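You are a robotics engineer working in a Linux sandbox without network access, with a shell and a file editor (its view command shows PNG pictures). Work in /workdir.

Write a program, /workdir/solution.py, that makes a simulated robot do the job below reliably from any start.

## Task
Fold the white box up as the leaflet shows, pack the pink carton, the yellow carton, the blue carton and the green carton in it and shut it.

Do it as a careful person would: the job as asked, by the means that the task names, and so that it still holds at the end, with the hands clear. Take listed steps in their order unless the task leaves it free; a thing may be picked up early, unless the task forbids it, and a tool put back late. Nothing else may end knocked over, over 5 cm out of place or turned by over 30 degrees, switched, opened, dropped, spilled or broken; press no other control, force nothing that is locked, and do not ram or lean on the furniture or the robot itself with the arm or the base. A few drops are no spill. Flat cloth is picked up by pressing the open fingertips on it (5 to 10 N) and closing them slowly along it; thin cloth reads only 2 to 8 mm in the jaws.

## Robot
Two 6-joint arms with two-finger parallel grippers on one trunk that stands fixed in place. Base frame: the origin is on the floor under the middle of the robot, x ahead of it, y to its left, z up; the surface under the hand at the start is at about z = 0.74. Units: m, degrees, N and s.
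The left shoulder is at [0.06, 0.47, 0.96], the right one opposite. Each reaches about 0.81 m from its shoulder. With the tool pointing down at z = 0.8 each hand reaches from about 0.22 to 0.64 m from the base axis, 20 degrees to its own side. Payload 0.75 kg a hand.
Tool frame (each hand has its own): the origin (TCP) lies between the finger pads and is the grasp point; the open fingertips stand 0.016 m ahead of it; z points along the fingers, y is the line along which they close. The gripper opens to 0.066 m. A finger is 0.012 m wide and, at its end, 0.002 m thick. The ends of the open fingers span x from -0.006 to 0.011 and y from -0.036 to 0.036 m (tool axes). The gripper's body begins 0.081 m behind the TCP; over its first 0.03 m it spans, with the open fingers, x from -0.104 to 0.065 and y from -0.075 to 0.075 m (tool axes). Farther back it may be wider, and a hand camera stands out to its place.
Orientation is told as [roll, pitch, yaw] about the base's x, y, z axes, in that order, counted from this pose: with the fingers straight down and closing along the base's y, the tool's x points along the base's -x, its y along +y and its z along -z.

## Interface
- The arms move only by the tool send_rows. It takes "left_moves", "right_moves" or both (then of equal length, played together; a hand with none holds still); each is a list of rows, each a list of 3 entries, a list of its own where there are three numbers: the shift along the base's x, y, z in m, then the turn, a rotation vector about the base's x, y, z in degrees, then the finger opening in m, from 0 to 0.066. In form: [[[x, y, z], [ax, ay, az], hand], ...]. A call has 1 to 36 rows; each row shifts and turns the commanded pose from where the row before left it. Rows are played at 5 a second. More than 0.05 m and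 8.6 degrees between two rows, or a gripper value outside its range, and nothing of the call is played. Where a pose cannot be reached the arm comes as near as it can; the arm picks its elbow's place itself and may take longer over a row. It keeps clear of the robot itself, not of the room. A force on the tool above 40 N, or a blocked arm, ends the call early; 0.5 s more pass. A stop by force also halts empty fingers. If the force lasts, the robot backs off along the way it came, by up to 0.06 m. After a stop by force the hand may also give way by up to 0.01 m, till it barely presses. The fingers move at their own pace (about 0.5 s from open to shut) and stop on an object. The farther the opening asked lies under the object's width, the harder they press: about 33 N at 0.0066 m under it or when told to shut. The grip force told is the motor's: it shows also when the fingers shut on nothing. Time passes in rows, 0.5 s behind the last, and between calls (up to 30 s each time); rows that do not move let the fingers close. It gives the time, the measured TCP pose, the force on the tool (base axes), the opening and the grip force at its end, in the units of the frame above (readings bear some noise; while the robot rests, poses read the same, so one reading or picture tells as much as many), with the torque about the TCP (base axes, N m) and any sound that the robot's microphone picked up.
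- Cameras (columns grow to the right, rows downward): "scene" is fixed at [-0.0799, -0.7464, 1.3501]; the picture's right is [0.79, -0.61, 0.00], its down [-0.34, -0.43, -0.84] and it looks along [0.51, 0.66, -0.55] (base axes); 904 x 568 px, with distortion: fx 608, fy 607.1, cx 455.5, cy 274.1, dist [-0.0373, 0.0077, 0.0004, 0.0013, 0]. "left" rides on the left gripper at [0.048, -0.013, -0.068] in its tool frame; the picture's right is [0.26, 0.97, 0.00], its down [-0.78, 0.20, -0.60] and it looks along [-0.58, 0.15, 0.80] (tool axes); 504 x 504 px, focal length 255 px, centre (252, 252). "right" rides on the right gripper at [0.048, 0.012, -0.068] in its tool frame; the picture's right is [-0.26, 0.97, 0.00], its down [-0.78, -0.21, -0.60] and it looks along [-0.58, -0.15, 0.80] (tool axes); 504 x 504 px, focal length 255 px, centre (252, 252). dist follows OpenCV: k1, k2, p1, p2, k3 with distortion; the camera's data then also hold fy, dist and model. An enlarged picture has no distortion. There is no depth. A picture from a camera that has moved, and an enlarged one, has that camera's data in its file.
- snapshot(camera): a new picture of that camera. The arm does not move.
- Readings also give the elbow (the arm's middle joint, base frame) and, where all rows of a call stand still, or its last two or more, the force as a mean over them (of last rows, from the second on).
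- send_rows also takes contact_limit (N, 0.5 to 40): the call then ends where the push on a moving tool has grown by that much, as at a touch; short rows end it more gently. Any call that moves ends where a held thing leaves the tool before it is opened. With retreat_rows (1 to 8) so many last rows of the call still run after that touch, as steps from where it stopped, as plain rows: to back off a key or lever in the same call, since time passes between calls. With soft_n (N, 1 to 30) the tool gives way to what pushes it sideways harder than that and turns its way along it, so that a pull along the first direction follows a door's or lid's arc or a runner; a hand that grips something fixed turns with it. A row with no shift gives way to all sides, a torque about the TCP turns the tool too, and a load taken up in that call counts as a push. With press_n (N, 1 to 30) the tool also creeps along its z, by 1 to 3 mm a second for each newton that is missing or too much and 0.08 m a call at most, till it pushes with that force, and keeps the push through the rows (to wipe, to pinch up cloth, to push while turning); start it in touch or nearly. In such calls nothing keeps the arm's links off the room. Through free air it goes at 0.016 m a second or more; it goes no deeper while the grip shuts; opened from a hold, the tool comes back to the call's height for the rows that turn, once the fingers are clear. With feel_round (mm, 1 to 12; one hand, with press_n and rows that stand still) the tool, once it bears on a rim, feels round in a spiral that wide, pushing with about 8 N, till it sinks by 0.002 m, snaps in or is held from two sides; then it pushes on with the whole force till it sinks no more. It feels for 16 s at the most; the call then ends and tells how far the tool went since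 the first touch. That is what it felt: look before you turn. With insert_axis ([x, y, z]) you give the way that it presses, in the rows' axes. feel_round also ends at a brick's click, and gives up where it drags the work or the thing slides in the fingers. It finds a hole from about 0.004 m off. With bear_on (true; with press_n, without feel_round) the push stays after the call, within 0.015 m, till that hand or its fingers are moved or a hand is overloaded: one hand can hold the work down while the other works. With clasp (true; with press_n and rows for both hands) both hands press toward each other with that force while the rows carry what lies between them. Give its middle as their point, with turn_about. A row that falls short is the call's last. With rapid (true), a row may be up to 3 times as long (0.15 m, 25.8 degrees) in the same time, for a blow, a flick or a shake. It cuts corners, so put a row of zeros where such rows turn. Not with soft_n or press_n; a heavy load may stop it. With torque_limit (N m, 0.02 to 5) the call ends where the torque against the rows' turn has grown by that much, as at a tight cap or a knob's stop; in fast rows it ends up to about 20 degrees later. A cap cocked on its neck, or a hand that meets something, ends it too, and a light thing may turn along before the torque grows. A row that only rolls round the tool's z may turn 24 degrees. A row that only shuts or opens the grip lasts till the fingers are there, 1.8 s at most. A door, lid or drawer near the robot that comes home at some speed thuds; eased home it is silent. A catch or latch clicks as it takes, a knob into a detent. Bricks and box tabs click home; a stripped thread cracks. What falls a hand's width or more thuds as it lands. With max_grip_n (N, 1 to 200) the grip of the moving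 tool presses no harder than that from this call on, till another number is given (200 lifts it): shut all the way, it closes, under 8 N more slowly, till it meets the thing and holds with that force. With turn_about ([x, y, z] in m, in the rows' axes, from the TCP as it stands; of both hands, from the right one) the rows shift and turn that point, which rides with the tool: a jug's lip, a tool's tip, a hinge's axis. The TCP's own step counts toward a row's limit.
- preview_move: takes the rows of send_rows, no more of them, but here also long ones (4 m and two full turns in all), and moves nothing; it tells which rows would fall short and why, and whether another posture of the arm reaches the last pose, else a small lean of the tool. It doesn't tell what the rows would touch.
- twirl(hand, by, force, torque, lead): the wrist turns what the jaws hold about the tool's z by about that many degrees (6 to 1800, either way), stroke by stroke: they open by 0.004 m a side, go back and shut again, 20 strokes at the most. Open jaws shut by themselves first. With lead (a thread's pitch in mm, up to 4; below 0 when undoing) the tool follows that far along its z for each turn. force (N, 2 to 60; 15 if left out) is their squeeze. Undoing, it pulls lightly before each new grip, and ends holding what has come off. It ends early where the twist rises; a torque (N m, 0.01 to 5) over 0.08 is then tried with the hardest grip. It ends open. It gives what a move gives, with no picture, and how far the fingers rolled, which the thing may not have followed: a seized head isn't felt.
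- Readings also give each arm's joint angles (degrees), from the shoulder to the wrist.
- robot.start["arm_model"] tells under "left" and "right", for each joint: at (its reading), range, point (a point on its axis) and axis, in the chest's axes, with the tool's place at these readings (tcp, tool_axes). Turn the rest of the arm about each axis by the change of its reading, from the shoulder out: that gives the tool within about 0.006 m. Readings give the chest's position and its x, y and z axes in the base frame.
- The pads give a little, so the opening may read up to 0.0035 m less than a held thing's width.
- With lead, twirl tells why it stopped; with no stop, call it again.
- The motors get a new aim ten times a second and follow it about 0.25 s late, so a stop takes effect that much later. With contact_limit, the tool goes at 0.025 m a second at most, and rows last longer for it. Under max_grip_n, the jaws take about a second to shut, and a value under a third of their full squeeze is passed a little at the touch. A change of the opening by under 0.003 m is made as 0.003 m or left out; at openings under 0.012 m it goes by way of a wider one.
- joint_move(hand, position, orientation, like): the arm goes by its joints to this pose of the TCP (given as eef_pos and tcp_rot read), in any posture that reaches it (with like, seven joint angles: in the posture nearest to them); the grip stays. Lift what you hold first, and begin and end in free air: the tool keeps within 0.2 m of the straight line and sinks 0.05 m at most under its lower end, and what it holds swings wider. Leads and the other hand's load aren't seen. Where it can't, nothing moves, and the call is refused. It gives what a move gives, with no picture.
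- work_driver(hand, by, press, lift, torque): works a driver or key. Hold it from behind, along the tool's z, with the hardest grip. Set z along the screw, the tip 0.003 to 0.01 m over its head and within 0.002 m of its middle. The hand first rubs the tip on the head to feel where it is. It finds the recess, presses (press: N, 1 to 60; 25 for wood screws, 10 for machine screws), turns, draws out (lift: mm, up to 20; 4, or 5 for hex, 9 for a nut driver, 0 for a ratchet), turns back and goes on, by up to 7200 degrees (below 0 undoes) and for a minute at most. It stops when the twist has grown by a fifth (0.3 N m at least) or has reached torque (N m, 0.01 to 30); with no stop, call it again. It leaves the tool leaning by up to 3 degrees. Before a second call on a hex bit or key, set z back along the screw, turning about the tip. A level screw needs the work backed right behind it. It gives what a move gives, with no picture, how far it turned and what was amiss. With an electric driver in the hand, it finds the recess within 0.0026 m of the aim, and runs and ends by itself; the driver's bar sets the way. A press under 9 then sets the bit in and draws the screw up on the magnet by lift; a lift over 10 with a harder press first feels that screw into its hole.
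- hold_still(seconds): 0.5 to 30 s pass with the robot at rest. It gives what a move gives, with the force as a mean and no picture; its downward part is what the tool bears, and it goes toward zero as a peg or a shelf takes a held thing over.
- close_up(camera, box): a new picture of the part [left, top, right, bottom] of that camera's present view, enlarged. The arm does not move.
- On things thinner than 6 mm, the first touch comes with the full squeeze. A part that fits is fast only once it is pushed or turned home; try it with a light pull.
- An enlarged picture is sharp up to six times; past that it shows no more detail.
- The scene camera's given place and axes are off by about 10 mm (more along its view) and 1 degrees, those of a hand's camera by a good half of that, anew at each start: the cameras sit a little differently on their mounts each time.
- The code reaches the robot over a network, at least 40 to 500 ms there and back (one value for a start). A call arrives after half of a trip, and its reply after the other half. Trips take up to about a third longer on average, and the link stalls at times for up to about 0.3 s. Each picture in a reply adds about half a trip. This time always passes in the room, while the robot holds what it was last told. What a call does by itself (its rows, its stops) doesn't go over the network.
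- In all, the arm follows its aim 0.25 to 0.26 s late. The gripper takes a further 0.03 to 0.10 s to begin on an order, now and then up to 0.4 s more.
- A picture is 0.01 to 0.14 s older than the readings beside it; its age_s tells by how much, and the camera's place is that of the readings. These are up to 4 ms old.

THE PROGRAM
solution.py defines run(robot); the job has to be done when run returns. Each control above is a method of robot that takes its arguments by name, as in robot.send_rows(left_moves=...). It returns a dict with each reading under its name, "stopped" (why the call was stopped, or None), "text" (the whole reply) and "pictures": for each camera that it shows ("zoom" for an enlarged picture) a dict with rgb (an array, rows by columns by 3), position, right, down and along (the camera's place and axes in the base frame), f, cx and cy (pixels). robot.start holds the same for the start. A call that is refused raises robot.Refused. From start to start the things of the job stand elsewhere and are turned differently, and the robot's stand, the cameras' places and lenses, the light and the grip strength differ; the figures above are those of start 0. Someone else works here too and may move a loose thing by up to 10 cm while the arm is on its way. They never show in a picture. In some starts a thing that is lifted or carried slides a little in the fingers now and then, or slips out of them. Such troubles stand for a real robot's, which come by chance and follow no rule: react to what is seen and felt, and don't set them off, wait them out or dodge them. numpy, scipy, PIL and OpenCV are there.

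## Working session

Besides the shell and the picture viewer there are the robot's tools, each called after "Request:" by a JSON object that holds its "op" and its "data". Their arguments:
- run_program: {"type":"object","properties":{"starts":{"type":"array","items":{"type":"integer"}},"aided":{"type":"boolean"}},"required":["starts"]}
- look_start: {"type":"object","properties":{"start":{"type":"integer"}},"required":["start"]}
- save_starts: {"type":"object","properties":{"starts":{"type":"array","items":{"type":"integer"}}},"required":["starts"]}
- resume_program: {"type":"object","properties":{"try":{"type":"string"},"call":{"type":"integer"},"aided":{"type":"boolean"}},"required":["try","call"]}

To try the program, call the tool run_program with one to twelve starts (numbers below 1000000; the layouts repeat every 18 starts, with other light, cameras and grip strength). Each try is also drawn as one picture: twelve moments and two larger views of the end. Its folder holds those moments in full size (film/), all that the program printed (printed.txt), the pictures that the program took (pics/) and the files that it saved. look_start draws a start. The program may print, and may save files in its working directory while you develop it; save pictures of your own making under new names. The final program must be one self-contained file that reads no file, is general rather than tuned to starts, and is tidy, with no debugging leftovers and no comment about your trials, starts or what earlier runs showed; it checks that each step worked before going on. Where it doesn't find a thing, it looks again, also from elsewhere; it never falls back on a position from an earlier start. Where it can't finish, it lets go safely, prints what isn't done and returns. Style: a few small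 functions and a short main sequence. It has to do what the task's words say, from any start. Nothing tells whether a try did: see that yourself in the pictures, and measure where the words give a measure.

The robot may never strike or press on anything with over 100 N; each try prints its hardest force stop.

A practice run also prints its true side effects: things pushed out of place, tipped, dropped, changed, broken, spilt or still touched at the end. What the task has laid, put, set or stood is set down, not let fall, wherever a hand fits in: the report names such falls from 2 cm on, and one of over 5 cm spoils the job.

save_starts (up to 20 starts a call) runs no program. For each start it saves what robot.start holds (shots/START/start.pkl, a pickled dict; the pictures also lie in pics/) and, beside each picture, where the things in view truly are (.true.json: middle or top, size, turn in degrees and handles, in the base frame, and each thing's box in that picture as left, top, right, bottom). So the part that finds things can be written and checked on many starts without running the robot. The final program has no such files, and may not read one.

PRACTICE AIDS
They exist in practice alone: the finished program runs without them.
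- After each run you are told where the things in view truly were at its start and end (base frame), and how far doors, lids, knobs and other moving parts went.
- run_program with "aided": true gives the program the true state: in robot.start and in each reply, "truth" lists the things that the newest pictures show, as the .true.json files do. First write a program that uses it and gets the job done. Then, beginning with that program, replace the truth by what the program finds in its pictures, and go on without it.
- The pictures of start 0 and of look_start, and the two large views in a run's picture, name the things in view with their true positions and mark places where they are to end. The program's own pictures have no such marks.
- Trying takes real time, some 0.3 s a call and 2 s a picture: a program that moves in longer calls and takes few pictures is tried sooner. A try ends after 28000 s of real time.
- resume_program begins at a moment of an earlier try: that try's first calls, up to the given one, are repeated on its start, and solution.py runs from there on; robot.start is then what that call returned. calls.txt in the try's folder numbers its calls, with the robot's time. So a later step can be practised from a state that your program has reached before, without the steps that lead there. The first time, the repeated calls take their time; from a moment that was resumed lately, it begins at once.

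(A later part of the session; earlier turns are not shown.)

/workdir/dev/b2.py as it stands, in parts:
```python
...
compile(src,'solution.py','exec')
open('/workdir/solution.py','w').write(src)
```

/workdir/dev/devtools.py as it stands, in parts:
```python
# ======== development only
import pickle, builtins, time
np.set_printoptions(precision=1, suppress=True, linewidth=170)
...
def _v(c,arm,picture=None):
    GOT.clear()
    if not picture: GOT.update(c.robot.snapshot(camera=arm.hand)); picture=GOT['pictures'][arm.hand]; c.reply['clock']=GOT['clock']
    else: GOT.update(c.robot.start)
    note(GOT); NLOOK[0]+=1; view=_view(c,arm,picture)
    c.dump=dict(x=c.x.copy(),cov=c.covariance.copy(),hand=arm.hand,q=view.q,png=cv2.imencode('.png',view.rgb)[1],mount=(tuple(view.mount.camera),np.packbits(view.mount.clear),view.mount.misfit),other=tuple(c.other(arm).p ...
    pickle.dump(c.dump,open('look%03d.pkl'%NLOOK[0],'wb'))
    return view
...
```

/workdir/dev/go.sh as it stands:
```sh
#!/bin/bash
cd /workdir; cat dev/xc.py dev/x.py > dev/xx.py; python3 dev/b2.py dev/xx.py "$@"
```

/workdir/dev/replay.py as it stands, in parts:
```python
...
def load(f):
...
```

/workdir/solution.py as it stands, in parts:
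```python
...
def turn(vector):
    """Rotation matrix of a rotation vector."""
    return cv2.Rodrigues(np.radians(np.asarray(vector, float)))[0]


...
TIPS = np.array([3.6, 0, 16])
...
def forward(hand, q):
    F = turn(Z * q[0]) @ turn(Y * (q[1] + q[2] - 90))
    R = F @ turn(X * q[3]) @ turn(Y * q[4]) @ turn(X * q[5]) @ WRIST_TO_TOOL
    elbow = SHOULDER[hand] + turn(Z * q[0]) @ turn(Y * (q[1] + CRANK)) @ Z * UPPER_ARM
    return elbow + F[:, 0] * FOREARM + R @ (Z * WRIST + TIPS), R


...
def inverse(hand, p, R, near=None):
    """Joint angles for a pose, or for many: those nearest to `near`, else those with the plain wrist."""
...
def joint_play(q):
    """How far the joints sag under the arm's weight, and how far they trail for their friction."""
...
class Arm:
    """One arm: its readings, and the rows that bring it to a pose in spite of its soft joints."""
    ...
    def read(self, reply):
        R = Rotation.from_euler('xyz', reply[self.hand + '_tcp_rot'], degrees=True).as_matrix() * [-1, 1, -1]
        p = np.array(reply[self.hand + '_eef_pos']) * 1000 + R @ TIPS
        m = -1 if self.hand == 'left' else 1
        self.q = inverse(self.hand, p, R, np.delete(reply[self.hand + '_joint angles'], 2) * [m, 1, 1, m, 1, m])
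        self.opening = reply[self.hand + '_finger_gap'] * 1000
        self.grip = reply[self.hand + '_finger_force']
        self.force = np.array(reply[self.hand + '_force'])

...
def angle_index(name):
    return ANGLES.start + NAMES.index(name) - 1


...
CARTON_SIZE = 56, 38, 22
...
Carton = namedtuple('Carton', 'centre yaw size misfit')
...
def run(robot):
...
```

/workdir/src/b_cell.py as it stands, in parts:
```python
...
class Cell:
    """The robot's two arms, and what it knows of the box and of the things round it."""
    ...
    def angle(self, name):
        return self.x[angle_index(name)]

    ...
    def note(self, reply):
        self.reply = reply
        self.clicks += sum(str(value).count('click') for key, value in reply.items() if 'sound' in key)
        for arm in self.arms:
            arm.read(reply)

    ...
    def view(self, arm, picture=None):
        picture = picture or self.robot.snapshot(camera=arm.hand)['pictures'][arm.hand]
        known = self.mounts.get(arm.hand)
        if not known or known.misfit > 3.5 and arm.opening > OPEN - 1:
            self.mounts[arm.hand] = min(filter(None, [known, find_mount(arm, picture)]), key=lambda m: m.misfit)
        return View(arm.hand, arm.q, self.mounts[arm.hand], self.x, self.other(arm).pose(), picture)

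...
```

```bash
cd /workdir; cat src/c_fold.py src/d_walls.py
```

```text
# ---------------------------------------------------------------- folding a flap with one hand

INNER, MIDDLE, OUTER = -1, 0, 1
# For each flap: the points of its crease where a hand may work, the best first, and its length.
FLAPS = {'left side': ([(-96.5, y) for y in (0, -55, 55)], 53), 'right side': ([(96.5, y) for y in (0, -55, 55)], 53),
         'left lid wing': ([(-92.2, y) for y in (222, 200)], 44.5), 'right lid wing': ([(92.2, y) for y in (222, 200)], 44.5),
         'lid flap': ([(x, 287.2) for x in (0, -50, 50)], 44.3), 'inner wall': ([(0, -141.5)], 52)}


class Section:
    """An upright plane through a line on the table, in which a hand works; x runs outward from the line."""

    def __init__(self, cell, arm, point, outward, side):
        self.arm, self.point, self.side = arm, point, side
        self.origin, self.out = cell.at(*point), cell.way(*outward)
        self.axis = np.cross(Z, self.out)

    def pose(self, finger, x, z, lean, gap, press=0.0, pull=0.0, squeeze=0.0):
        """One fingertip at (x, z), the hand leaning outward by `lean`, pressing down with it and pulling inward."""
        R = turn(self.axis * lean) @ pointing_down(self.side * self.out)
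        tip = self.origin + self.out * x + Z * z
        return Pose(tip - R[:, 1] * self.side * finger * gap / 2, R, gap, -Z * press - self.out * pull,
                    self.side * finger, squeeze)

    def tip(self, finger):
        pose = self.arm.pose()
        p = pose.p + pose.R[:, 1] * self.side * finger * pose.gap / 2 - self.origin
        return np.array([p @ self.out, p[2]])

    def lean(self):
        return turn_vector(self.arm.pose().R @ pointing_down(self.side * self.out).T) @ self.axis

    def most_roll(self, pin, wanted):
        """How far the hand can roll inward about its inner fingertip."""
        for roll in np.arange(0, wanted + 1, 3):
            if reach_to_spare(self.arm.hand, self.pose(INNER, pin, CARD, -roll, 55)) < -4:
                return max(roll - 3, 12)
        return wanted


def set_after(bend):
    """The angle that a crease keeps after it was bent so far."""
    return max(0, 0.65 * (bend - 11))


def bend_for(angle):
    return angle / 0.65 + 11


def bend_by_finger(tip, lean, length):
    """How far a flap is bent by the outer finger, whose pad is toed in."""
    pad = np.array([sin(lean + 8), cos(lean + 8)])
    points = tip - (0, HALF_CARD) + pad * np.arange(0, 60, 0.25)[:, None]
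    points = points[np.linalg.norm(points, axis=1) <= max(length, np.linalg.norm(points[0]))]
    return (atan2(points[:, 1], points[:, 0]) + np.degrees(HALF_CARD / np.linalg.norm(points, axis=1))).max()


def firmer(arm, press):
    """The press to ask for next, so that the force reads a safe way under the robot's limit."""
    return np.clip(press + 0.6 * (26 - np.linalg.norm(arm.force)), 6, 46)


def bear_down(cell, arm, pose):
    """Press with the hand in this pose, harder step by step; gives the press that it was last asked for."""
    press = 14
    cell.move(arm, [pose._replace(press=-Z * 2), pose._replace(press=-Z * press)])
    for _ in range(3):
        if arm.force[2] > 21:
            break
        press += min(14, 25 - arm.force[2])
        cell.move(arm, [pose._replace(press=-Z * press)])
    return press


def straddle(cell, name):
    """Where to pin the card, and how wide to open the hand so that the outer fingertip just clears the flap."""
    angle, length = cell.angle(name), FLAPS[name][1]
    edge = max(length * cos(angle), 0) + HALF_CARD * sin(angle) + 3 + np.clip(angle / 10, 0, 2)
    pin = -4 if name == 'inner wall' else max(edge - OPEN, -49)
    return pin, min(OPEN, edge - pin + (12 if angle > 60 else 0))


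def flap_plans(cell, name):
    arm, (pin, gap), plans = cell.right, straddle(cell, name), {}
    for point, side in product(FLAPS[name][0], (1, -1)):
        section = Section(cell, arm, point, PANELS[name].outward, side)
        plans[point, side] = [(arm, section.pose(INNER, pin, CARD, 2.8, gap, 20)),
                              (arm, section.pose(INNER, pin, CARD, -40 if pin > -40 else -27, 45))]
    return plans


def set_pin(cell, name):
    """Set the open hand down astride a flap, its inner fingertip pressing on the card and its outer on the table."""
    arm, (point, side) = cell.right, make_room(cell, lambda: flap_plans(cell, name))
    height = FLAPS[name][1] * sin(min(cell.angle(name), 90))
    section = Section(cell, arm, point, PANELS[name].outward, side)
    cell.travel(arm, section.pose(INNER, straddle(cell, name)[0], height + 25, 2.8, OPEN))
    cell.forget(angle_index(name), 2)
    cell.confirm(arm)
    section, (pin, gap) = Section(cell, arm, point, PANELS[name].outward, side), straddle(cell, name)
    cell.move(arm, [section.pose(INNER, pin, z, 2.8, gap) for z in (height + 15, 8)], shift=12)
    arm.trim()
    press = bear_down(cell, arm, section.pose(INNER, pin, CARD, 2.8, gap))
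    trace(cell, section, 'P%.0f' % press, name)
    return section, section.tip(INNER)[0], press


def let_go(cell, section, name, press, low, high):
    """Roll the hand upright and open it while it still pins the card; then lift it and look at the flap."""
    arm = section.arm
    cell.wait(1.5)
    lean, pin, gap, press = section.lean(), section.tip(INNER)[0], arm.opening, max(10, press * 0.45)
    count = int(max((OPEN - gap) / 5, abs(lean) / 6)) + 1
    cell.move(arm, [arm.goal()._replace(press=-Z * press)] + [
        section.pose(INNER, pin, CARD, lean * (1 - k), gap + (OPEN - gap) * k, press)
        for k in np.arange(1, count + 1) / count], shift=12, angle=7)
    cell.move(arm, [section.pose(INNER, pin, z, 0, OPEN) for z in (8, FLAPS[name][1] + 35)], shift=24, max_grip_n=200)
    cell.inspect(section.point, crease=Crease(name, max(low, 0), high))


def peel(cell, name):
    """Pinch a flat flap by its cut edge, and roll the hand about the pin before the edge creeps off the finger."""
    section, pin, press = set_pin(cell, name)
    angle, length, press = cell.angle(name), FLAPS[name][1], firmer(section.arm, press)
    slope = atan2(length * sin(angle), length * cos(angle) - pin)

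    def pinching(roll):
        gap = (np.sqrt(length ** 2 - (pin * sin(roll + slope)) ** 2) - pin * cos(roll + slope)) * cos(slope)
        return section.pose(INNER, pin, CARD, -roll, gap - 1 - roll / 30, press, 0, 6)

    rolls = np.arange(1, section.most_roll(pin, 45) + 1, 4)
    cell.move(section.arm, [pinching(roll) for roll in (-2.8, -2.8, -2.8, *rolls)], max_grip_n=10)
    trace(cell, section, 'peel', name)
    let_go(cell, section, name, press, angle - 8, 60)


def push_over(cell, name, bend):
    """Push a raised flap with the outer finger's pad up to this bend, leaning the hand after it."""
    section, pin, press = set_pin(cell, name)
    arm, angle, length, lean = section.arm, cell.angle(name), FLAPS[name][1], -2.8
    aim, roll, closed, reached = pin, section.most_roll(pin, 45 if pin > -40 else 27), 6, 0
    narrowest = max(0, (HALF_CARD * (1 + cos(bend)) - pin * sin(bend)) / sin(bend - roll))
    for _ in range(24):
        before, earlier, press = arm.opening, reached, firmer(arm, press)
        gap = max(before - (min(closed, 8) if closed > 2 else 0), narrowest)
        pose = section.pose(INNER, aim, CARD, -lean, gap, press, 0, min(8, gap - narrowest + 1 + arm.grip / 5))
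        grip = 22 if reached > 115 else 9 if closed > 2 else np.clip(11 - lean / 5, 3, 9)
        if not cell.move(arm, [pose] * (2 if lean < 0 else 1), angle=2.5, max_grip_n=grip):
            break
        slip, closed = section.tip(INNER)[0] - pin, before - arm.opening
        reached = bend_by_finger(section.tip(OUTER) - (min(slip, 0), 0), -lean, length)
        if reached > bend - 1.5 or (lean == roll and closed < 1 and reached < earlier + 1):
            break
        if lean > 15 and arm.force @ section.out < 13:
            aim = np.clip(aim - 0.7 * slip, pin - 14, pin + 2)
        lean = min(roll, max(lean, reached - 45) if closed > 2 else lean + 12)
    trace(cell, section, 'sw%.0f/%.0f/%.0f' % (reached, bend, press), name)
    let_go(cell, section, name, press, angle - 8, max(angle, set_after(reached + 25)) + 8)
    return reached


def fold_flap(cell, name, low, high, limit=172):
    """Fold a flap, by no more than `limit`, till it stays between these angles."""
    bend, strokes_to_limit = min(bend_for((low + high) / 2), limit), 0

    def stroke():
        nonlocal bend, strokes_to_limit
        if cell.angle(name) < 24:
            return peel(cell, name)
        reached = push_over(cell, name, bend)
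        strokes_to_limit += reached > limit - 6
        if reached > bend - 5:
            bend = min(max(bend, reached + ((low + high) / 2 - cell.angle(name)) / 0.65), limit)

    cell.repeat(stroke, lambda: cell.angle(name) >= low - 3 * strokes_to_limit, 14, f'the {name} is not folded', name)


# ---------------------------------------------------------------- the ears

EAR_BEND = 162


def leaning_out(cell, lean):
    """Axes of the left hand leaning out over the box's front, its fingers side by side along it."""
    return turn(cell.way(lean, 0)) @ pointing_down(cell.way(-1, 0))


def beside_ear(cell, name, rise=0.0, press=0.0):
    """The left hand's fingertips on the flat inner wall, away from this ear."""
    return Pose(cell.at(-55 * np.sign(PANELS[name].crease[0]), -176, CARD + rise), leaning_out(cell, 32), 50, -Z * press)


def on_ear(cell, name, angle, side, gap, rise=0.0):
    point = np.sign(PANELS[name].crease) * (130 + rise, 112.5)
    return Pose(*grip_from_above(bent(cell.x, name, angle), name, point, side), gap)


def ear_plans(cell, name):
    pin, plans = beside_ear(cell, name, 0, 20), {}
    for side in (1, -1):
        poses = [on_ear(cell, name, angle, side, 24) for angle in np.linspace(cell.angle(name), EAR_BEND, 7)]
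        plans[side] = [(cell.left, pin)] + [(cell.right, pose) for pose in poses]
    return plans


def swing_ear(cell, name):
    """Take an ear by its top edge and swing it about its crease, while the left hand holds the box down."""
    left, right, side = cell.left, cell.right, make_room(cell, lambda: ear_plans(cell, name))
    start, rest = cell.angle(name), set_after(EAR_BEND) - 8

    def hold(angle, gap, rise=0.0):
        return on_ear(cell, name, angle, side, gap, rise)

    cell.travel(right, hold(start, OPEN, 50))
    cell.confirm(right)
    cell.travel(left, beside_ear(cell, name, 12))
    cell.move(left, [beside_ear(cell, name, 0, press) for press in (2, 22)])
    cell.move(right, [hold(start, 24, rise) for rise in (30, 0)], shift=12)
    cell.move(right, [hold(start, 0)], max_grip_n=10)
    cell.move(right, [hold(angle, 0) for angle in np.linspace(start, EAR_BEND, 20)], angle=7)
    etrace(cell, right, name, hold(EAR_BEND, 0))
    cell.wait(2)
    cell.move(right, [hold(angle, 0) for angle in np.linspace(EAR_BEND, rest, 9)], angle=7)
    cell.move(right, [hold(rest, 16), hold(rest, 16), hold(rest, 16, 40)], max_grip_n=200)
    cell.move(left, [beside_ear(cell, name, rise) for rise in (0, 20)])
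    cell.park(left)
    cell.inspect(np.multiply(PANELS[name].crease, 0.4), crease=Crease(name, start, 110))


def fold_ear(cell, name):
    cell.repeat(lambda: swing_ear(cell, name), lambda: cell.angle(name) > 82, 4, f'the {name} is not folded in', name)


# ---------------------------------------------------------------- the front wall

def front_section(cell):
    return Section(cell, cell.left, (-52, -81.5), (0, -1), 1)


def on_base(cell, rise=0.0, press=0.0):
    """The right hand's fingertips on the base, the hand leaning out of the left one's way."""
    return Pose(cell.at(0, 25, CARD + 2 + rise), leaning_out(cell, -25), 40, -Z * press)


def on_inner_wall(cell, front, gap, reach=38):
    """The left hand holding the inner wall's edge, with the front wall at this angle."""
    slope = front + 5 + min(cell.angle('inner wall'), 85 - front)
    place = 60 * heading(front) + reach * heading(slope) + (0, HALF_CARD)
    return front_section(cell).pose(MIDDLE, *place, 90 - slope, gap)


def under_front_wall(cell, front, off=0.0):
    """The left hand's outer fingertip on the front wall's outer face, or so far out from it."""
    place = 46 * heading(front) + HALF_CARD * heading(front - 90) + (off, HALF_CARD)
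    return front_section(cell).pose(OUTER, *place, 30 + front / 3.1, OPEN, pull=0 if off else 3)


def rolling(cell, angle, press=0.0):
    """The left hand's inner fingertip on the inner wall at this angle from upright, its outer behind the front wall."""
    inner = np.array([-2, 57]) + np.interp(angle, (58, 100), (35, 41)) * heading(90 + angle)
    x, z = np.array([2.5, min(46, inner[1])]) - inner
    return front_section(cell).pose(INNER, *inner, atan2(-z, x), np.hypot(x, z), press)


def over_wall_top(cell, x, z, gap=0, press=0.0, y=-76):
    """The right hand over the front wall, leaning away from the left one."""
    return Pose(cell.at(x, y, z), turn(cell.way(0, 6)) @ leaning_out(cell, -6), gap, -Z * press)


def hold_base(cell, poses):
    """Make room for these poses of the hands, pin the base with the right one, and bring the left one near."""
    make_room(cell, lambda: {0: [(cell.right, on_base(cell, 0, 28))] + poses()})
    cell.travel(cell.right, on_base(cell, 10))
    cell.move(cell.right, [on_base(cell, 0, press) for press in (2, 28)])
    cell.travel(cell.left, front_section(cell).pose(MIDDLE, 75, 125, 0, OPEN))
    if not cell.look(cell.left, 14, 3, least=0.42):
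        raise Failed('the box is not where it was')


def push_front_wall(cell, start):
    cell.move(cell.left, [under_front_wall(cell, start - 6, 20)], shift=15)
    cell.move(cell.left, [under_front_wall(cell, front) for front in np.linspace(start - 2, 87, 5)], shift=7)
    peek(cell, front_section(cell), 'f87')


def leave_front_wall(cell, crease):
    cell.park(cell.left)
    cell.move(cell.right, [cell.right.goal()._replace(p=cell.right.goal().p + Z * rise, press=np.zeros(3))
                           for rise in (0, 25)])
    cell.inspect((0, -70), crease=crease)


def raise_front_wall(cell):
    """Lift the front wall by the inner wall, till the outer fingertip fits under it and can push it upright."""
    left, start = cell.left, cell.angle('front wall')
    hold_base(cell, lambda: [(left, pose) for pose in (
        on_inner_wall(cell, 0, 40), on_inner_wall(cell, 52, 0), under_front_wall(cell, 16, 20), under_front_wall(cell, 87))])
    if start < 20:
        cell.move(left, [on_inner_wall(cell, start, 40, reach) for reach in (70, 38)], shift=15)
        cell.move(left, [on_inner_wall(cell, start, 0)], max_grip_n=12)
        cell.move(left, [on_inner_wall(cell, front, 0) for front in np.linspace(start, 52, 5)], shift=7)
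        peek(cell, front_section(cell), 'lift')
        cell.wait(0.5)
        cell.move(left, [on_inner_wall(cell, front, 0) for front in (40, 28)], shift=7)
        cell.move(left, [on_inner_wall(cell, 28, OPEN)] * 2 + [front_section(cell).pose(OUTER, 72, 25, 20, OPEN)],
                  shift=15, max_grip_n=200)
    push_front_wall(cell, max(start, 22))
    cell.wait(1.5)
    cell.move(left, [under_front_wall(cell, 60, 8), under_front_wall(cell, 60, 45)], shift=12)
    leave_front_wall(cell, Crease('front wall', 0, 80))


def roll_inner_wall(cell):
    """Push the inner wall down into the box with the inner fingertip, while the outer backs the front wall."""
    def go(aim, force):
        cell.move(cell.left, [rolling(cell, aim, force)], shift=5, angle=4)
        x, z = front_section(cell).tip(INNER) - (-2, 57)
        peek(cell, front_section(cell), '%d/%d' % (aim, force))
        return atan2(-x, z) % 360

    angle, press = [go(aim, 0) for aim in (58, 78, 98)][-1], 8
    for _ in range(20):
        before, angle = angle, go(min(angle + 12, 168), press * (sin(angle) + 0.4 * (angle > 130)))
        if cell.left.opening < 18:
            return
        press = min(24, press + 4 * (angle < before + 6))
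    raise Failed('the inner wall does not roll in')


def press_tabs_home(cell):
    """Bear on the wall top with the right hand, while the left works the tabs over their slots till they click."""
    left, right, holding = cell.left, cell.right, cell.left.goal()
    cell.move(right, [on_base(cell), on_base(cell, 15), on_base(cell, 90), over_wall_top(cell, 70, 105, OPEN, y=-10),
                      over_wall_top(cell, 88, 105, OPEN)])
    for name, angle in (('front wall', 90), ('wall top', 45), ('inner wall', 125), ('left side', 88),
                        ('right side', 88), ('left front ear', 90), ('right front ear', 90)):
        cell.expect(name, angle, 3)
    cell.look(right, 12, 4, least=0.42)
    cell.move(right, [over_wall_top(cell, 80, 72)])
    right.trim()
    cell.move(right, [over_wall_top(cell, 80, 63)], shift=5)
    press, clicks = bear_down(cell, right, over_wall_top(cell, 80, 57)), cell.clicks
    for gap in (30, 0, 20, 30, 0, 20, 30, 0, 20):
        press = firmer(right, press)
        cell.move(right, [over_wall_top(cell, 80, 57, 0, press + 4, -74.5)] * 2)
        cell.move(left, [holding._replace(gap=gap)] * 4, max_grip_n=28)
        peek(cell, front_section(cell), 'g%s' % gap); log('   right', (right.pose().p - cell.at(80, -76, 57)), right.force, press)
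        if cell.clicks > clicks + 1 and gap:
            return True
    return False


def lock_front_wall(cell):
    """Push the front wall upright, roll the inner wall in and press its tabs into their slots."""
    left, right = cell.left, cell.right
    hold_base(cell, lambda: [(right, over_wall_top(cell, 80, 57, 0, 26)), (left, rolling(cell, 58)), (left, rolling(cell, 150)),
                             (left, under_front_wall(cell, cell.angle('front wall') - 6, 20))])
    push_front_wall(cell, cell.angle('front wall'))
    roll_inner_wall(cell)
    locked, holding = press_tabs_home(cell), left.goal()._replace(press=np.zeros(3))
    cell.move(left, [holding._replace(gap=26 if locked else OPEN, p=holding.p + Z * rise) for rise in (0, 0, 3, 100)],
              shift=12, max_grip_n=200)
    for name, angle in (('wall top', 84 if locked else 35), ('inner wall', 96 if locked else 75)):
        cell.expect(name, angle, 4)
    leave_front_wall(cell, Crease('front wall', 35, 92))
    if locked:
        cell.travel(right, over_wall_top(cell, 10, 68))
        press = bear_down(cell, right, over_wall_top(cell, 10, 56))
        cell.move(right, [over_wall_top(cell, 10, 56, 0, firmer(right, press) + 5)] * 3)
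        peek(cell, front_section(cell), 'second')
        cell.move(right, [over_wall_top(cell, 10, z) for z in (57, 80)])
        cell.expect('wall top', 88, 2)
        cell.expect('inner wall', 92, 2)
        cell.inspect((0, -70), crease=Crease('front wall', 35, 92))
```

```bash
cd /workdir; cat src/e_pack.py src/f_lid.py src/g_main.py; cat dev/lg.py
```

```text
# ---------------------------------------------------------------- the cartons

CARTON_SIZE = 56, 38, 22
CORNERS = np.array(list(product((-0.5, 0.5), repeat=3)))
COMPASS = heading(np.arange(0, 360, 12))
SPOTS = {'pink': (-40, 36), 'yellow': (40, 36), 'blue': (-40, -30), 'green': (40, -30)}
Carton = namedtuple('Carton', 'centre yaw size misfit')


def fit_carton(camera, outline, table):
    """The carton whose outline in the picture comes nearest to this one."""
    extents, choices = (outline @ COMPASS).max(0) - 0.3, []
    ray = camera.R @ (*(outline.mean(0) - camera.centre) / camera.f, 1)
    if ray[2] > -0.25:
        return None
    x, y, _ = camera.eye + ray * (table + 20 - camera.eye[2]) / ray[2]
    for turns, yaw in product(range(3), (0, 60, 120)):
        height = CARTON_SIZE[2 - turns]
        size = np.array([*(length for length in CARTON_SIZE if length != height), height])

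        def misses(v):
            corners = pixels(camera, v[:3] + CORNERS * size @ turn(Z * -v[3]))
            return np.r_[(corners @ COMPASS).max(0) - extents, (v[2] - height / 2 - table - 6) / 1.5]

        fit = least_squares(misses, [x, y, table + 6 + height / 2, yaw], loss='soft_l1')
        misfit = np.sqrt(np.mean(fit.fun ** 2)) * np.linalg.norm(fit.x[:3] - camera.eye) / camera.f
        choices.append(Carton(fit.x[:3], fit.x[3], size, misfit + 0.4 * bool(turns)))
    return min(choices, key=lambda carton: carton.misfit)


def see_carton(cell, view, colour):
    """The carton of this colour in a picture, or None."""
    camera, mask = view.camera(cell.x), np.uint8(carton_colours(view.rgb)[colour] & view.mount.clear)
    mask = cv2.morphologyEx(mask, cv2.MORPH_OPEN, np.ones((3, 3)))
    count, labels, stats, _ = cv2.connectedComponentsWithStats(cv2.dilate(mask, np.ones((9, 9))))
    cartons = [fit_carton(camera, np.argwhere(mask * (labels == i))[:, ::-1], cell.x[CENTRE][2])
               for i in range(1, count) if stats[i, cv2.CC_STAT_AREA] > 400]
    near = [c for c in cartons if c and c.misfit < 9 and np.linalg.norm(c.centre - SHOULDER['left']) < 900]
    return min(near, key=lambda carton: carton.misfit, default=None)


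def leaning_toward(way, lean):
    """Axes of a hand whose fingers slant this way, its camera under them."""
    return turn(Z * way) @ turn(Y * -lean) @ pointing_down(Y)


def look_for_carton(cell, colour, point, height):
    """Point the left hand's camera at this place, and tell what it shows of a carton."""
    way = atan2(*(point - SHOULDER['left'])[1::-1])
    poses = [Pose(point + Z * height - level(way) * back, leaning_toward(way + spin, lean), OPEN)
             for back, lean in ((10, 0), (40, 12), (80, 24), (130, 36), (200, 40)) for spin in (0, 50, -50)]
    cell.travel(cell.left, max(poses, key=lambda pose: min(cell.room(cell.left, pose), 10)))
    view = cell.view(cell.left)
    for each in SPOTS:
        cell.cartons[each] = see_carton(cell, view, each) or cell.cartons.get(each)
    return see_carton(cell, view, colour)


def find_carton(cell, colour):
    """Look for a carton where it was last seen, then all over the table, and measure it from close by."""
    lookouts = [np.array([x, y, cell.x[CENTRE][2]]) for x, y in
                ((450, 220), (560, 140), (330, 230), (600, 300), (400, 40), (480, 360), (350, -100), (480, -80))]
    for point in [None] + lookouts:
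        carton = cell.cartons.get(colour) if point is None else look_for_carton(cell, colour, point, 230)
        for height in (120, 150, 100):
            carton = carton and look_for_carton(cell, colour, carton.centre, height)
            log('carton', colour, carton)
            if carton and carton.misfit < 2.2:
                return carton
    raise Failed(f'the {colour} carton is not to be seen')


def carton_grip(cell, carton):
    """How to hold a carton across its width: leaning as it will be set down, or as much more as the reach asks."""
    point = carton.centre + Z * (carton.size[2] / 2 - 14)
    choices = [(Pose(point - level(way) * (lean - 12) / 2.5, leaning_toward(way, lean), carton.size[1] + 20), way, lean)
               for lean, skew in ((22, 0), (30, 0), (30, 12), (30, -12), (38, 0), (38, 15), (38, -15), (44, 15), (44, -15))
               for way in (carton.yaw + skew, carton.yaw + skew + 180)]
    return max(choices, key=lambda choice: min(cell.room(cell.left, choice[0]._replace(p=choice[0].p + Z * 25)), 6))


def in_box(cell, colour, rise=0.0, gap=0):
    return Pose(cell.at(SPOTS[colour][0], SPOTS[colour][1] - 4, 12 + rise), leaning_toward(cell.x[YAW] + 90, 22), gap)


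def is_packed(cell, carton):
    x, y, z = (carton.centre - cell.at(0, 0)) @ turn(Z * cell.x[YAW])
    return abs(x) < 66 and -48 < y < 54 and z + carton.size[2] / 2 < 48


def move_carton(cell, colour):
    """Take a carton from where it lies and set it down in its corner of the box."""
    arm, carton = cell.left, find_carton(cell, colour)
    if is_packed(cell, carton):
        return
    (grip, _, lean), width = carton_grip(cell, carton), carton.size[1]
    cell.travel(arm, grip._replace(p=grip.p + Z * 35))
    cell.move(arm, [grip], shift=12)
    cell.move(arm, [grip._replace(gap=0)], max_grip_n=6)
    ctrace(cell, colour, 'grip')
    rise = (CARTON_SIZE[0] / 2 + 10) * sin(lean - 22) + carton.size[2] - 22
    if (abs(arm.opening - width) < 7 and cell.move(arm, [grip._replace(p=grip.p + Z * 30, gap=0)], shift=10)
            and cell.travel(arm, in_box(cell, colour, 62 + rise), 20 + rise) and arm.opening > width - 7):
        cell.move(arm, [in_box(cell, colour, rise)], shift=10)
        cell.cartons[colour] = carton._replace(centre=cell.at(*SPOTS[colour], 14))
        ctrace(cell, colour, 'down')
    pose = arm.goal()._replace(gap=width + 11)
    cell.move(arm, [pose, pose, pose._replace(p=pose.p + Z * 60)], shift=15, max_grip_n=200)
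    find_carton(cell, colour)


def pack(cell, colour):
    def stroke():
        if make_room(cell, lambda: {True: [(cell.left, in_box(cell, each, 0, 50)) for each in SPOTS]}):
            cell.park(cell.right)
            move_carton(cell, colour)

    cell.repeat(stroke, lambda: cell.cartons.get(colour) and is_packed(cell, cell.cartons[colour]), 5,
                f'the {colour} carton is not in the box')


# ---------------------------------------------------------------- the lid

LID_HINGE, LID = np.array([-3, 55.0]), 152.2


def on_wall_top(cell, rise=0.0, press=0.0):
    """The left hand's open fingertips on the front wall, the hand leaning out of the lid's way."""
    return Pose(cell.at(58, -77.5, 60.5 + rise), turn(cell.way(45, 0)) @ pointing_down(cell.way(1, 0)), 44, -Z * press)


def on_flap(cell, side, angle, gap, reach=26):
    """The right hand holding the lid's flap, with the lid at this angle from the table."""
    slope = cell.angle('lid flap') + angle * 1.1
    place = 205 * heading(angle) + reach * heading(slope) + (0, HALF_CARD)
    return Section(cell, cell.right, (0, 81.5), (0, 1), side).pose(MIDDLE, *place, 90 - slope, gap)


def behind_lid(cell, angle, reach, lean):
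    y, z = reach * heading(angle) + 4 * heading(angle - 90)
    return Pose(cell.at(-45, 81.5 + y, HALF_CARD + z), leaning_out(cell, -lean), 0)


def on_lid(slope, reach):
    """A point of the lid's outer face, in the section through its crease."""
    return LID_HINGE + reach * heading(slope) + HALF_CARD * heading(slope + 90)


def lid_section(cell):
    return Section(cell, cell.right, (-45, 81.5), (0, -1), 1)


def pushing(cell, slope, reach, lean, gap):
    return lid_section(cell).pose(INNER, *on_lid(slope, reach), lean, gap)


def hooking(cell, slope, flap, reach):
    """One fingertip on the lid at this slope, the other on its flap at this angle."""
    x, z = (LID_HINGE + LID * heading(slope) + 29 * heading(slope - flap) + HALF_CARD * heading(slope - flap + 90)
            - on_lid(slope, reach))
    return pushing(cell, slope, reach, atan2(-z, x), min(OPEN, np.hypot(x, z)))


def lid_plans(cell):
    poses = [behind_lid(cell, 4, 245, 40), behind_lid(cell, 90, 160, 55), pushing(cell, 90, 110, -55, 0),
             pushing(cell, 45, 110, -52, OPEN), hooking(cell, 29, 112, 98), hooking(cell, 12, 112, 95)]
    return {side: [(cell.left, on_wall_top(cell, 0, 20))] + [(cell.right, pose) for pose in poses + [
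        on_flap(cell, side, 0, 36), on_flap(cell, side, 50, 0)]] for side in (1, -1)}


def pin_wall_top(cell):
    cell.travel(cell.left, on_wall_top(cell)._replace(p=cell.at(40, -130, 130), gap=OPEN))
    cell.look(cell.left, 12, 4, least=0.42)
    cell.move(cell.left, [on_wall_top(cell, rise) for rise in (30, 7)])
    cell.left.trim()
    cell.move(cell.left, [on_wall_top(cell, 0, press) for press in (2, 20)])
    log('pin', cell.left.force, cell.left.pose().p - on_wall_top(cell, 0).p)


def lift_lid(cell, side):
    """Lift the lid by its flap, so that it stays high enough for the fingers to pass under its end."""
    arm = cell.right
    cell.travel(arm, on_flap(cell, side, 0, OPEN, 75))
    cell.confirm(arm)
    cell.move(arm, [on_flap(cell, side, 0, 36, reach) for reach in (60, 26)], shift=15)
    cell.move(arm, [on_flap(cell, side, 0, 0)], max_grip_n=10)
    cell.move(arm, [on_flap(cell, side, angle, 0) for angle in range(10, 51, 10)], shift=14)
    peek(cell, lid_section(cell), 'lifted')
    cell.wait(1)
    cell.move(arm, [on_flap(cell, side, angle, 0) for angle in (40, 30, 18)], shift=14)
    cell.move(arm, [on_flap(cell, side, 18, 36, reach) for reach in (26, 26, 65)], shift=15, max_grip_n=200)
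    peek(cell, lid_section(cell), 'let go')


def raise_lid(cell):
    """Push the lid and the back wall upright from behind, with the fingers shut."""
    cell.travel(cell.right, behind_lid(cell, 4, 245, 40), 80)
    cell.move(cell.right, [behind_lid(cell, *pose) for pose in (
        (4, 188, 40), (25, 188, 40), (45, 183, 42), (65, 174, 48), (80, 162, 55), (90, 160, 55))], shift=14)
    peek(cell, lid_section(cell), 'raised')


def tuck_flap(cell):
    """Lower the lid under one fingertip, while the other bends the flap in, till its edge is behind the front wall."""
    arm, free = cell.right, cell.angle('lid flap')
    cell.move(arm, [pushing(cell, slope, 110, -55, 0) for slope in (90, 75, 60, 45)], shift=12)
    cell.move(arm, [pushing(cell, 45, 110, -52, OPEN)], shift=4, max_grip_n=200)
    cell.move(arm, [hooking(cell, 42, free - 15, 110), hooking(cell, 38, free + 5, 110)], shift=5, angle=4)
    for pose in ((34, 100, 104), (29, 112, 98), (24, 116, 95), (19, 118, 95), (15, 116, 95), (12, 112, 95)):
        arm.trim()
        cell.move(arm, [hooking(cell, *pose)], shift=5, angle=4)
        peek(cell, lid_section(cell), 'h%d/%d' % pose[:2])
    cell.move(arm, [pushing(cell, 11, 95, 5, OPEN), pushing(cell, 10, 95, -15, OPEN)], shift=5)
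    cell.move(arm, [pushing(cell, slope, 100, -15, OPEN) for slope in (6, 2, 0)], shift=5)
    peek(cell, lid_section(cell), 'shut')


def shut_lid(cell):
    side = make_room(cell, lambda: lid_plans(cell))
    cell.park(cell.right)
    pin_wall_top(cell)
    lift_lid(cell, side)
    raise_lid(cell)
    tuck_flap(cell)
    cell.move(cell.left, [on_wall_top(cell), on_wall_top(cell, 8), on_wall_top(cell)._replace(p=cell.at(58, -200, 150))])
    cell.wait(3)
    cell.move(cell.right, [lid_section(cell).pose(INNER, 95, z, -15, OPEN) for z in (65, 130)], shift=10)
    for name, angle in (('back wall', 89), ('lid', 90), ('lid flap', 90), ('left lid wing', 90), ('right lid wing', 90)):
        cell.expect(name, angle, 3)
    cell.park(cell.left)
    cell.inspect((0, 0), crease=Crease('lid', 30, 96))


# ---------------------------------------------------------------- the job

def far_first(cell, part):
    return sorted((f'{side} {part}' for side in ('left', 'right')), key=lambda name: -cell.at(*PANELS[name].crease)[0])


def fold_walls(cell):
    for name in far_first(cell, 'side'):
        fold_flap(cell, name, 78, 90, limit=140)
        cell.repeat(lambda: turn_box_round(cell), lambda: abs(wrap(cell.x[YAW] - 180)) < 45, 8, 'the box is not turned')
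    for name in far_first(cell, 'front ear') + far_first(cell, 'back ear'):
        fold_ear(cell, name)
    fold_flap(cell, 'inner wall', 56, 68)
    cell.repeat(lambda: raise_front_wall(cell), lambda: cell.angle('front wall') > 40, 4,
                'the front wall is not raised', 'front wall')
    cell.repeat(lambda: lock_front_wall(cell), lambda: cell.angle('front wall') > 84, 4,
                'the front wall is not locked', 'front wall')


def fold_lid(cell):
    for name in far_first(cell, 'lid wing'):
        fold_flap(cell, name, 92, 103)
    fold_flap(cell, 'lid flap', 64, 78)


def run(robot):
    cell = Cell(robot)
    try:
        survey(cell)
        fold_walls(cell)
        fold_lid(cell)
        for colour in SPOTS:
            pack(cell, colour)
        shut_lid(cell)
    except Failed as trouble:
        print(f'Not done: {trouble}.')
    cell.hands_off()
"""compact log of the last run: looks show only creases that changed"""
import sys,re,glob
n=sys.argv[1] if len(sys.argv)>1 and sys.argv[1]!='-' else sorted(glob.glob('/workdir/runs/*'))[-1].split('/')[-1][:3]
skip=re.compile(sys.argv[2]) if len(sys.argv)>2 else None
for d in sorted(glob.glob('/workdir/runs/%s*'%n)):
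    print(d.split('/')[-1]); E={};T={}
    for l in open(d+'/log.txt'):
        l=re.sub(r' +',' ',l.strip()).replace('[ ','[').replace(' ]',']')
        m=re.match(r'(look\d+ .*?)\|(.*)\| true(.*)',l)
        if m:
            e,t=[{k:float(v) for k,v in re.findall(r'(\w+)=([-\d.]+)',s)} for s in m.group(2,3)]
            ch=[k for k in sorted(set(e)|set(t)) if abs(e.get(k,0)-E.get(k,0))>2.5 or (k in t and abs(t[k]-T.get(k,0))>2)]
            for k in ch: E[k]=e.get(k,0); T[k]=t.get(k,T.get(k,0))
            l=re.sub(r'(\d)\.\d*(?=[ \]])',r'\1',m.group(1).split('err')[0])+('e'+m.group(1).split('err')[1] if 'err' in m.group(1) else '')+' '.join('%s=%.0f/%s'%(k,e.get(k,0),'%.0f'%t[k] if k in t else '?') for k in ch)
        else:
            def f(m):
                k,v=m.group(1),float(m.group(2))
                if abs(v-T.get(k,0))<1: return ''
                T[k]=v; return ' %s=%.0f'%(k,v)
            l=re.sub(r' (\w+)=([-\d.]+)',f,l)
        if not (skip and skip.search(l)): print(l[:200])
    p=open(d+'/printed.txt').read().strip().split('\n')
    print('\n'.join(x[:200] for x in p[-3:]))
```

```bash
cd /workdir; sed -i "s/c.reply\['clock'\]=GOT\['clock'\]/c.reply['clock']=GOT.get('clock',c.reply['clock'])/" dev/devtools.py; grep -h SOUND runs/*/log.txt | sort | uniq | head -8; cat dev/replay.py; ls runs | tail -8; cat runs/076_start15/printed.txt | head -20
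```

```text
   SOUND ['click, click']
"""replay.py rundir [first last]: run the saved looks through the present vision"""
import sys,pickle,glob,time,os
exec(''.join(open(f).read() for f in sorted(glob.glob('/workdir/src/*.py'))))
np.set_printoptions(precision=1,suppress=True,linewidth=200)
def short(n): return ''.join(w[0] for w in n.split())
FAR=Pose(np.array([0,2000,2000.]),np.eye(3),66)
def load(f):
    d=pickle.load(open(f,'rb'))
    m=d['mount']; d['mnt']=mount=Mount(Camera(*m[0]),np.unpackbits(m[1]).reshape(504,504)>0,m[2])
    o=d.get('other',FAR); o=Pose(*o) if len(o)>2 else Pose(*o,66)
    d['view']=View(d['hand'],d['q'],mount,d['x'],o,{'rgb':cv2.imdecode(d['png'],1)})
    d['T']={t['name'].replace('white box ',''):t for t in d['truth'] or []}
    if 'creases' in d['k']: cr=d['k'].pop('creases'); d['k']['crease']=cr[0] if cr else None
    if len(d['a'])>2:
        cr=d['a'][2]; d['k']['crease']=(cr[0] if isinstance(cr[0],tuple) else cr) if cr else None; d['a']=d['a'][:2]
    if d['k'].get('crease'): d['k']['crease']=Crease(*d['k']['crease'])
    return d
def draw(view,x,exp,found,name):
    im=view.rgb[...,::-1].copy(); uv=pixels(view.camera(x),rim_points(*place_panels(x[CENTRE],x[YAW],x[ANGLES]),slice(None)))
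    for i in exp: cv2.circle(im,tuple(np.int32(uv[i]+.5).tolist()),1,(0,200,0) if i in found else (0,0,255),-1)
    cv2.imwrite(name,im)
def errors(c,d):
    x=c.fit.x; t=d['T'].get('white box')
    e=np.r_[x[18:20]-np.array(t['centre'][:2])*1e3,wrap(x[YAW]-t['yaw'])] if t else np.zeros(3)
    return e,{short(n):(round(v),round(d['T'][n]['now'])) for n,v in zip(NAMES[1:],x[ANGLES]) if 'now' in d['T'].get(n,{}) and abs(v-d['T'][n]['now'])>4}
def report(n,ok,c,d,t0):
    f=c.fit
    print(n,'ok' if ok else 'FAIL','%d/%d %.2f'%(len(f.found),len(f.expected),f.share),*errors(c,d),'%.1fs'%(time.time()-t0))
    os.makedirs('/workdir/pics/rp',exist_ok=True); draw(c.sight,f.x,f.expected,f.found,'/workdir/pics/rp/%s.jpg'%n)
def cell_of(d):
    c=Cell.__new__(Cell); c.x,c.covariance=d['x'].copy(),d['cov'].copy(); c.arms=[]; c.view=lambda arm,p=None:d['view']; c.obstacles=[]; c.table_edge=d.get('edge',0); c.cartons={}; return c
if __name__=='__main__':
    fs=sorted(glob.glob(sys.argv[1]+'/look*.pkl'))
    if len(sys.argv)>2: fs=fs[int(sys.argv[2])-1:int(sys.argv[3])]
    for f in fs:
        d=load(f)
        if not d['a']: continue
        c=cell_of(d); t0=time.time()
        ok=c.look(None,*d['a'],**d['k']); report(os.path.basename(f)[4:-4],ok,c,d,t0)
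073_start15
074_start15
075_start12
075_start7
076_start0
076_start12
076_start15
076_start7
Traceback (most recent call last):
  File "solution.py", line 1621, in run
    survey(cell)
    ~~~~~~^^^^^^
  File "solution.py", line 887, in survey
    views += calibrate(cell, arm)
             ~~~~~~~~~^^^^^^^^^^^
  File "solution.py", line 861, in calibrate
    if cell.look(arm, 30, 8, moved=False):
       ~~~~~~~~~^^^^^^^^^^^^^^^^^^^^^^^^^
  File "solution.py", line 1675, in _l
    ok=_look(c,arm,*a,**k); k.pop('picture',None)
  File "solution.py", line 721, in look
    self.sight = view = self.view(arm, picture)
                        ~~~~~~~~~^^^^^^^^^^^^^^
  File "solution.py", line 1668, in _v
```

```bash
cd /workdir; grep -l SOUND runs/*/log.txt; grep -n -i "sound\|heard" runs/059*/solution.py | head; grep -rn -i "click" runs/059*/calls.txt runs/059*/printed.txt runs/057*/log.txt runs/058*/log.txt runs/059*/log.txt| head; ls runs/059*/ | head -30; head -5 runs/059*/calls.txt
```

```text
runs/058_start15/log.txt
965:    s=[v for k,v in c.reply.items() if ('sound' in k or 'heard' in k) and v]
966:    if s: log('   SOUND',s)
runs/058_start15/log.txt:18:   SOUND ['click, click']
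calls.txt
film
film.png
log.txt
look01.jpg
look01.pkl
look02.jpg
look02.pkl
look03.jpg
look03.pkl
look04.jpg
look04.pkl
look05.jpg
look05.pkl
look06.jpg
look06.pkl
look07.jpg
look07.pkl
look08.jpg
look08.pkl
look09.jpg
look09.pkl
look10.jpg
look10.pkl
look11.jpg
look11.pkl
look12.jpg
look12.pkl
look13.jpg
look13.pkl
1 1.1 s hold_still
2 5.8 s send_rows
3 6.0 s snapshot
4 11.8 s send_rows
5 11.9 s snapshot
```

```bash
cd /workdir; python3 - <<'E'
import re
s=open('src/b_cell.py').read()
s=s.replace("self.clicks += sum(str(value).count('click') for key, value in reply.items() if 'sound' in key)","self.clicks += reply['text'].count('click')")
open('src/b_cell.py','w').write(s)
s=open('dev/devtools.py').read()
s=s.replace("if ('sound' in k or 'heard' in k) and v]","if ('sound' in k or 'heard' in k or k!='text' and isinstance(v,str) and 'click' in v) and v]")
open('dev/devtools.py','w').write(s)
E
cat > dev/mock.py <<'E'
"""mock.py start: run solution.py against an ideal robot with no physics, to catch Python errors"""
import sys,pickle,os,time
os.makedirs('/tmp/mock',exist_ok=True); os.chdir('/tmp/mock')
exec(open('/workdir/solution.py').read())
START=pickle.load(open('/workdir/shots/%s/start.pkl'%sys.argv[1],'rb'))
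class Mock:
    Refused=ValueError
    def __init__(s):
        s.start=START; s.t=0; s.A={h:Arm(h,START) for h in ('left','right')}
        s.aim={h:a.aim for h,a in s.A.items()}; s.q={h:a.q for h,a in s.A.items()}; s.gap={h:.066 for h in s.A}; s.n=0
    def reply(s,text=''):
        r={'clock':s.t,'stopped':None,'text':text}; s.n+=1
        for h in s.A:
            p,R=s.aim[h]; q=inverse(h,p+R@TIPS,R,s.q[h]); s.q[h]=q; q=q+joint_play(q)[0]; p,R=forward(h,q); m=-1 if h=='left' else 1
            r[h+'_eef_pos']=(p-R@TIPS)/1e3; r[h+'_tcp_rot']=Rotation.from_matrix(R*[-1,1,-1]).as_euler('xyz',degrees=True)
            r[h+'_joint angles']=np.insert(q*[m,1,1,m,1,m],2,0); r[h+'_finger_gap']=s.gap[h]; r[h+'_finger_force']=0; r[h+'_force']=[0,0,24.]
        return r
    def hold_still(s,seconds): assert .5<=seconds<=30; s.t+=seconds; return s.reply()
    def send_rows(s,left_moves=None,right_moves=None,**k):
        import json; json.dumps([left_moves,right_moves,k])
        for h,rows in (('left',left_moves),('right',right_moves)):
            for d,w,g in rows or []:
                assert np.linalg.norm(d)<=.05 and np.linalg.norm(w)<=8.6 and 0<=g<=.066 and len(rows)<=36
                s.aim[h]=s.aim[h][0]+np.array(d)*1e3,turn(w)@s.aim[h][1]; s.gap[h]=.038 if g==0 and k.get('max_grip_n')==6 or g==0 and s.gap[h]==.038 else g; s.t+=.2
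                p,R=s.aim[h]; s.q[h]=inverse(h,p+R@TIPS,R,s.q[h])
        s.t+=.7; return s.reply('click click' if k.get('max_grip_n')==28 else '')
    def snapshot(s,camera): return {'pictures':START['pictures']}
    def close_up(s,camera,box): return {'pictures':START['pictures']}
real=Cell.look; first=[1]
def look(c,arm,shift=24,angle=8,crease=None,moved=True,least=.55,picture=None):
    if first:
        first.pop(); ok=real(c,arm,shift,angle,crease,moved,least,picture); c.mounts.setdefault('left',c.mounts['right']); return ok
    c.sight=c.view(arm)
    if crease:
        n=crease.name; a=c.angle(n)
        c.x[angle_index(n)]=(88 if 'ear' in n or n=='lid' else (52 if a<40 else 88) if n=='front wall' else 30 if a<24 else 82 if 'side' in n else 97 if 'wing' in n else 66)
    return True
Cell.look=look
find_obstacles=lambda c,v:[]
def see_carton(cell,view,colour):
    if cell.cartons.get(colour): return cell.cartons[colour]
    t=[t for t in TRUE if t['name']==colour+' carton'][0]
    return Carton(np.array(t['centre'])*1e3,t['yaw'],np.array(CARTON_SIZE),1)
import json,glob
TRUE=json.load(open(glob.glob('/workdir/shots/%s/pics/*scene*.true.json'%sys.argv[1])[0])); TRUE=TRUE if isinstance(TRUE,list) else TRUE.get('things',TRUE)
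R=Mock(); t0=time.time(); run(R); builtins_print=__import__('builtins').print; builtins_print('calls',R.n,'sim',R.t,'real',time.time()-t0)
E
dev/go.sh; export OMP_NUM_THREADS=1 OPENBLAS_NUM_THREADS=1; timeout 550 python3 dev/mock.py 15 2>&1 | tail -20; grep -v "^P\|^sw\|^peel" /tmp/mock/log.txt | cut -c1-120 | head -70
```

```text
calls 328 sim 781.0000000000323 real 32.571085929870605
look2 r t0 ok 0.95/277 [ 396.1 -174.8  740.1  185.2]  |  | true 
FOLD_FLAP t40 left side
FOLD_FLAP t73 right side
FOLD_EAR t121 left front ear
SLIDE_BOX t121 [ 396.1 -174.8  185.2] -> [ 370. -220.  188.] 
ear t157 err [ 2.3 -2.3 -1.5] [-0.4  0.7  0.1] F [ 0.  0. 24.] 24.0 g 0.0/0 
FOLD_EAR t171 right front ear
SLIDE_BOX t171 [ 370. -220.  188.] -> [ 410. -220.  188.] 
ear t204 err [-0.5  1.   0.5] [ 0.5 -0.5  0.1] F [ 0.  0. 24.] 24.0 g 0.0/0 
FOLD_EAR t219 left back ear
ear t241 err [-1.8  2.5 -1.5] [-0.2  0.7 -0. ] F [ 0.  0. 24.] 24.0 g 0.0/0 
FOLD_EAR t255 right back ear
ear t276 err [-1.   0.4 -0.1] [-0.1 -0.5  0.4] F [ 0.  0. 24.] 24.0 g 0.0/0 
FOLD_FLAP t291 inner wall
RAISE_FRONT_WALL t325 
SLIDE_BOX t325 [ 410. -220.  188.] -> [ 350. -110.  188.] 
lift   t358 o [36.3 84.8] i [36.3 84.8] l -0 F [ 0  0 24] g 0/0 
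f87    t366 o [ 3.7 43.6] i [-31.3  99.6] l 58 F [ 0  0 24] g 66/0 
LOCK_FRONT_WALL t378 
SLIDE_BOX t378 [ 350. -110.  188.] -> [350. -50. 180.] 
f87    t410 o [ 0.2 45.9] i [-34.3 102.1] l 58 F [ 0  0 24] g 66/0 
58/0   t412 o [ 1. 44.] i [-33.1  73.6] l 41 F [ 0  0 24] g 45/0 
78/0   t413 o [ 1.5 43.7] i [-40.   62.5] l 24 F [ 0  0 24] g 46/0 
98/0   t415 o [ 2.  43.5] i [-42.8  48.7] l 7 F [ 0  0 24] g 45/0 
113/7  t416 o [ 5.  31.8] i [-37.1  31.2] l -1 F [ 0  0 24] g 42/0 
138/6  t418 o [ 9.9 14.4] i [-21.9  13.7] l -1 F [ 0  0 24] g 32/0 
167/6  t419 o [ 5.5 20.3] i [-8.  20.4] l 0 F [ 0  0 24] g 13/0 
g30    t428 o [13.8 20.3] i [-16.2  20.3] l 0 F [ 0  0 24] g 30/0 
   right [ -3.8 -10.3 -15.8] [ 0.  0. 24.] 15.2
second t442 o [296.  213.4] i [245.6 213.6] l 0 F [ 0  0 24] g 66/0 
FOLD_FLAP t446 left lid wing
FOLD_FLAP t478 right lid wing
SLIDE_BOX t478 [350. -50. 180.] -> [360. -50. 188.] 
FOLD_FLAP t529 lid flap
carton pink None
carton pink None
carton pink None
carton pink Carton(centre=array([581., 222., 760.]), yaw=115.0, size=array([56, 38, 22]), misfit=1)
grip t585 [576.6 226.6 754.3] [-2.7  1.  -2.7] [ 0.  0. 24.] g 38.0/0 None
down t592 [402.6 -76.3 751.3] [-1.5 -0.2 -0.8] [ 0.  0. 24.] g 38.0/0 None
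carton pink Carton(centre=array([404.6, -80.1, 754.1]), yaw=115.0, size=array([56, 38, 22]), misfit=1)
carton yellow Carton(centre=array([499., 244., 760.]), yaw=105.0, size=array([56, 38, 22]), misfit=1)
grip t608 [498.5 240.4 752.2] [-1.5  0.2 -4.8] [ 0.  0. 24.] g 38.0/0 None
down t618 [324.1 -86.5 749.9] [-0.7  0.8 -2.2] [ 0.  0. 24.] g 38.0/0 None
carton yellow Carton(centre=array([325.4, -91.2, 754.1]), yaw=105.0, size=array([56, 38, 22]), misfit=1)
carton blue Carton(centre=array([454., 173., 760.]), yaw=108.0, size=array([56, 38, 22]), misfit=1)
grip t633 [453.9 169.7 752.1] [-1.4  0.5 -4.9] [ 0.  0. 24.] g 38.0/0 None
down t644 [394.  -10.3 750.1] [-0.9  0.5 -2. ] [ 0.  0. 24.] g 38.0/0 None
carton blue Carton(centre=array([395.4, -14.7, 754.1]), yaw=108.0, size=array([56, 38, 22]), misfit=1)
carton green Carton(centre=array([372., 195., 760.]), yaw=118.0, size=array([56, 38, 22]), misfit=1)
grip t660 [372.4 192.3 753.1] [-1.5  0.8 -3.9] [ 0.  0. 24.] g 38.0/0 None
down t671 [314.9 -21.3 750.1] [-0.7  0.6 -2. ] [ 0.  0. 24.] g 38.0/0 None
carton green Carton(centre=array([316.2, -25.9, 754.1]), yaw=118.0, size=array([56, 38, 22]), misfit=1)
SHUT_LID t675 
SLIDE_BOX t675 [360. -50. 188.] -> [ 370. -140.  188.] 
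pin [ 0.  0. 24.] [ -6.1  10.9 -21.9]
lifted t720 o [-116.7  182.2] i [-116.7  182.2] l -0 F [ 0  0 24] g 0/0 
let go t725 o [-219.3  137.4] i [-183.4  139.8] l -2 F [ 0  0 24] g 36/0 
raised t737 o [ -1.3 170.9] i [ -1.3 170.9] l -44 F [ 0  0 24] g 0/0 
h34/100 t750 o [137.1 113.8] i [ 83.2 114.2] l 0 F [ 0  0 24] g 54/0 
h29/112 t751 o [135.4 100. ] i [ 82.2 103.7] l 4 F [ 0  0 24] g 53/0 
h24/116 t753 o [136.5  87.7] i [83.2 94.9] l 8 F [ 0  0 24] g 54/0 
h19/118 t754 o [137.7  75.5] i [86.2 87.2] l 13 F [ 0  0 24] g 53/0 
h15/116 t755 o [139.8  65.5] i [88.2 80.9] l 17 F [ 0  0 24] g 54/0 
h12/112 t756 o [142.2  57.7] i [89.5 76.1] l 19 F [ 0  0 24] g 56/0 
shut   t760 o [159.3  69.5] i [95.5 52.4] l -15 F [ 0  0 24] g 66/0 
```

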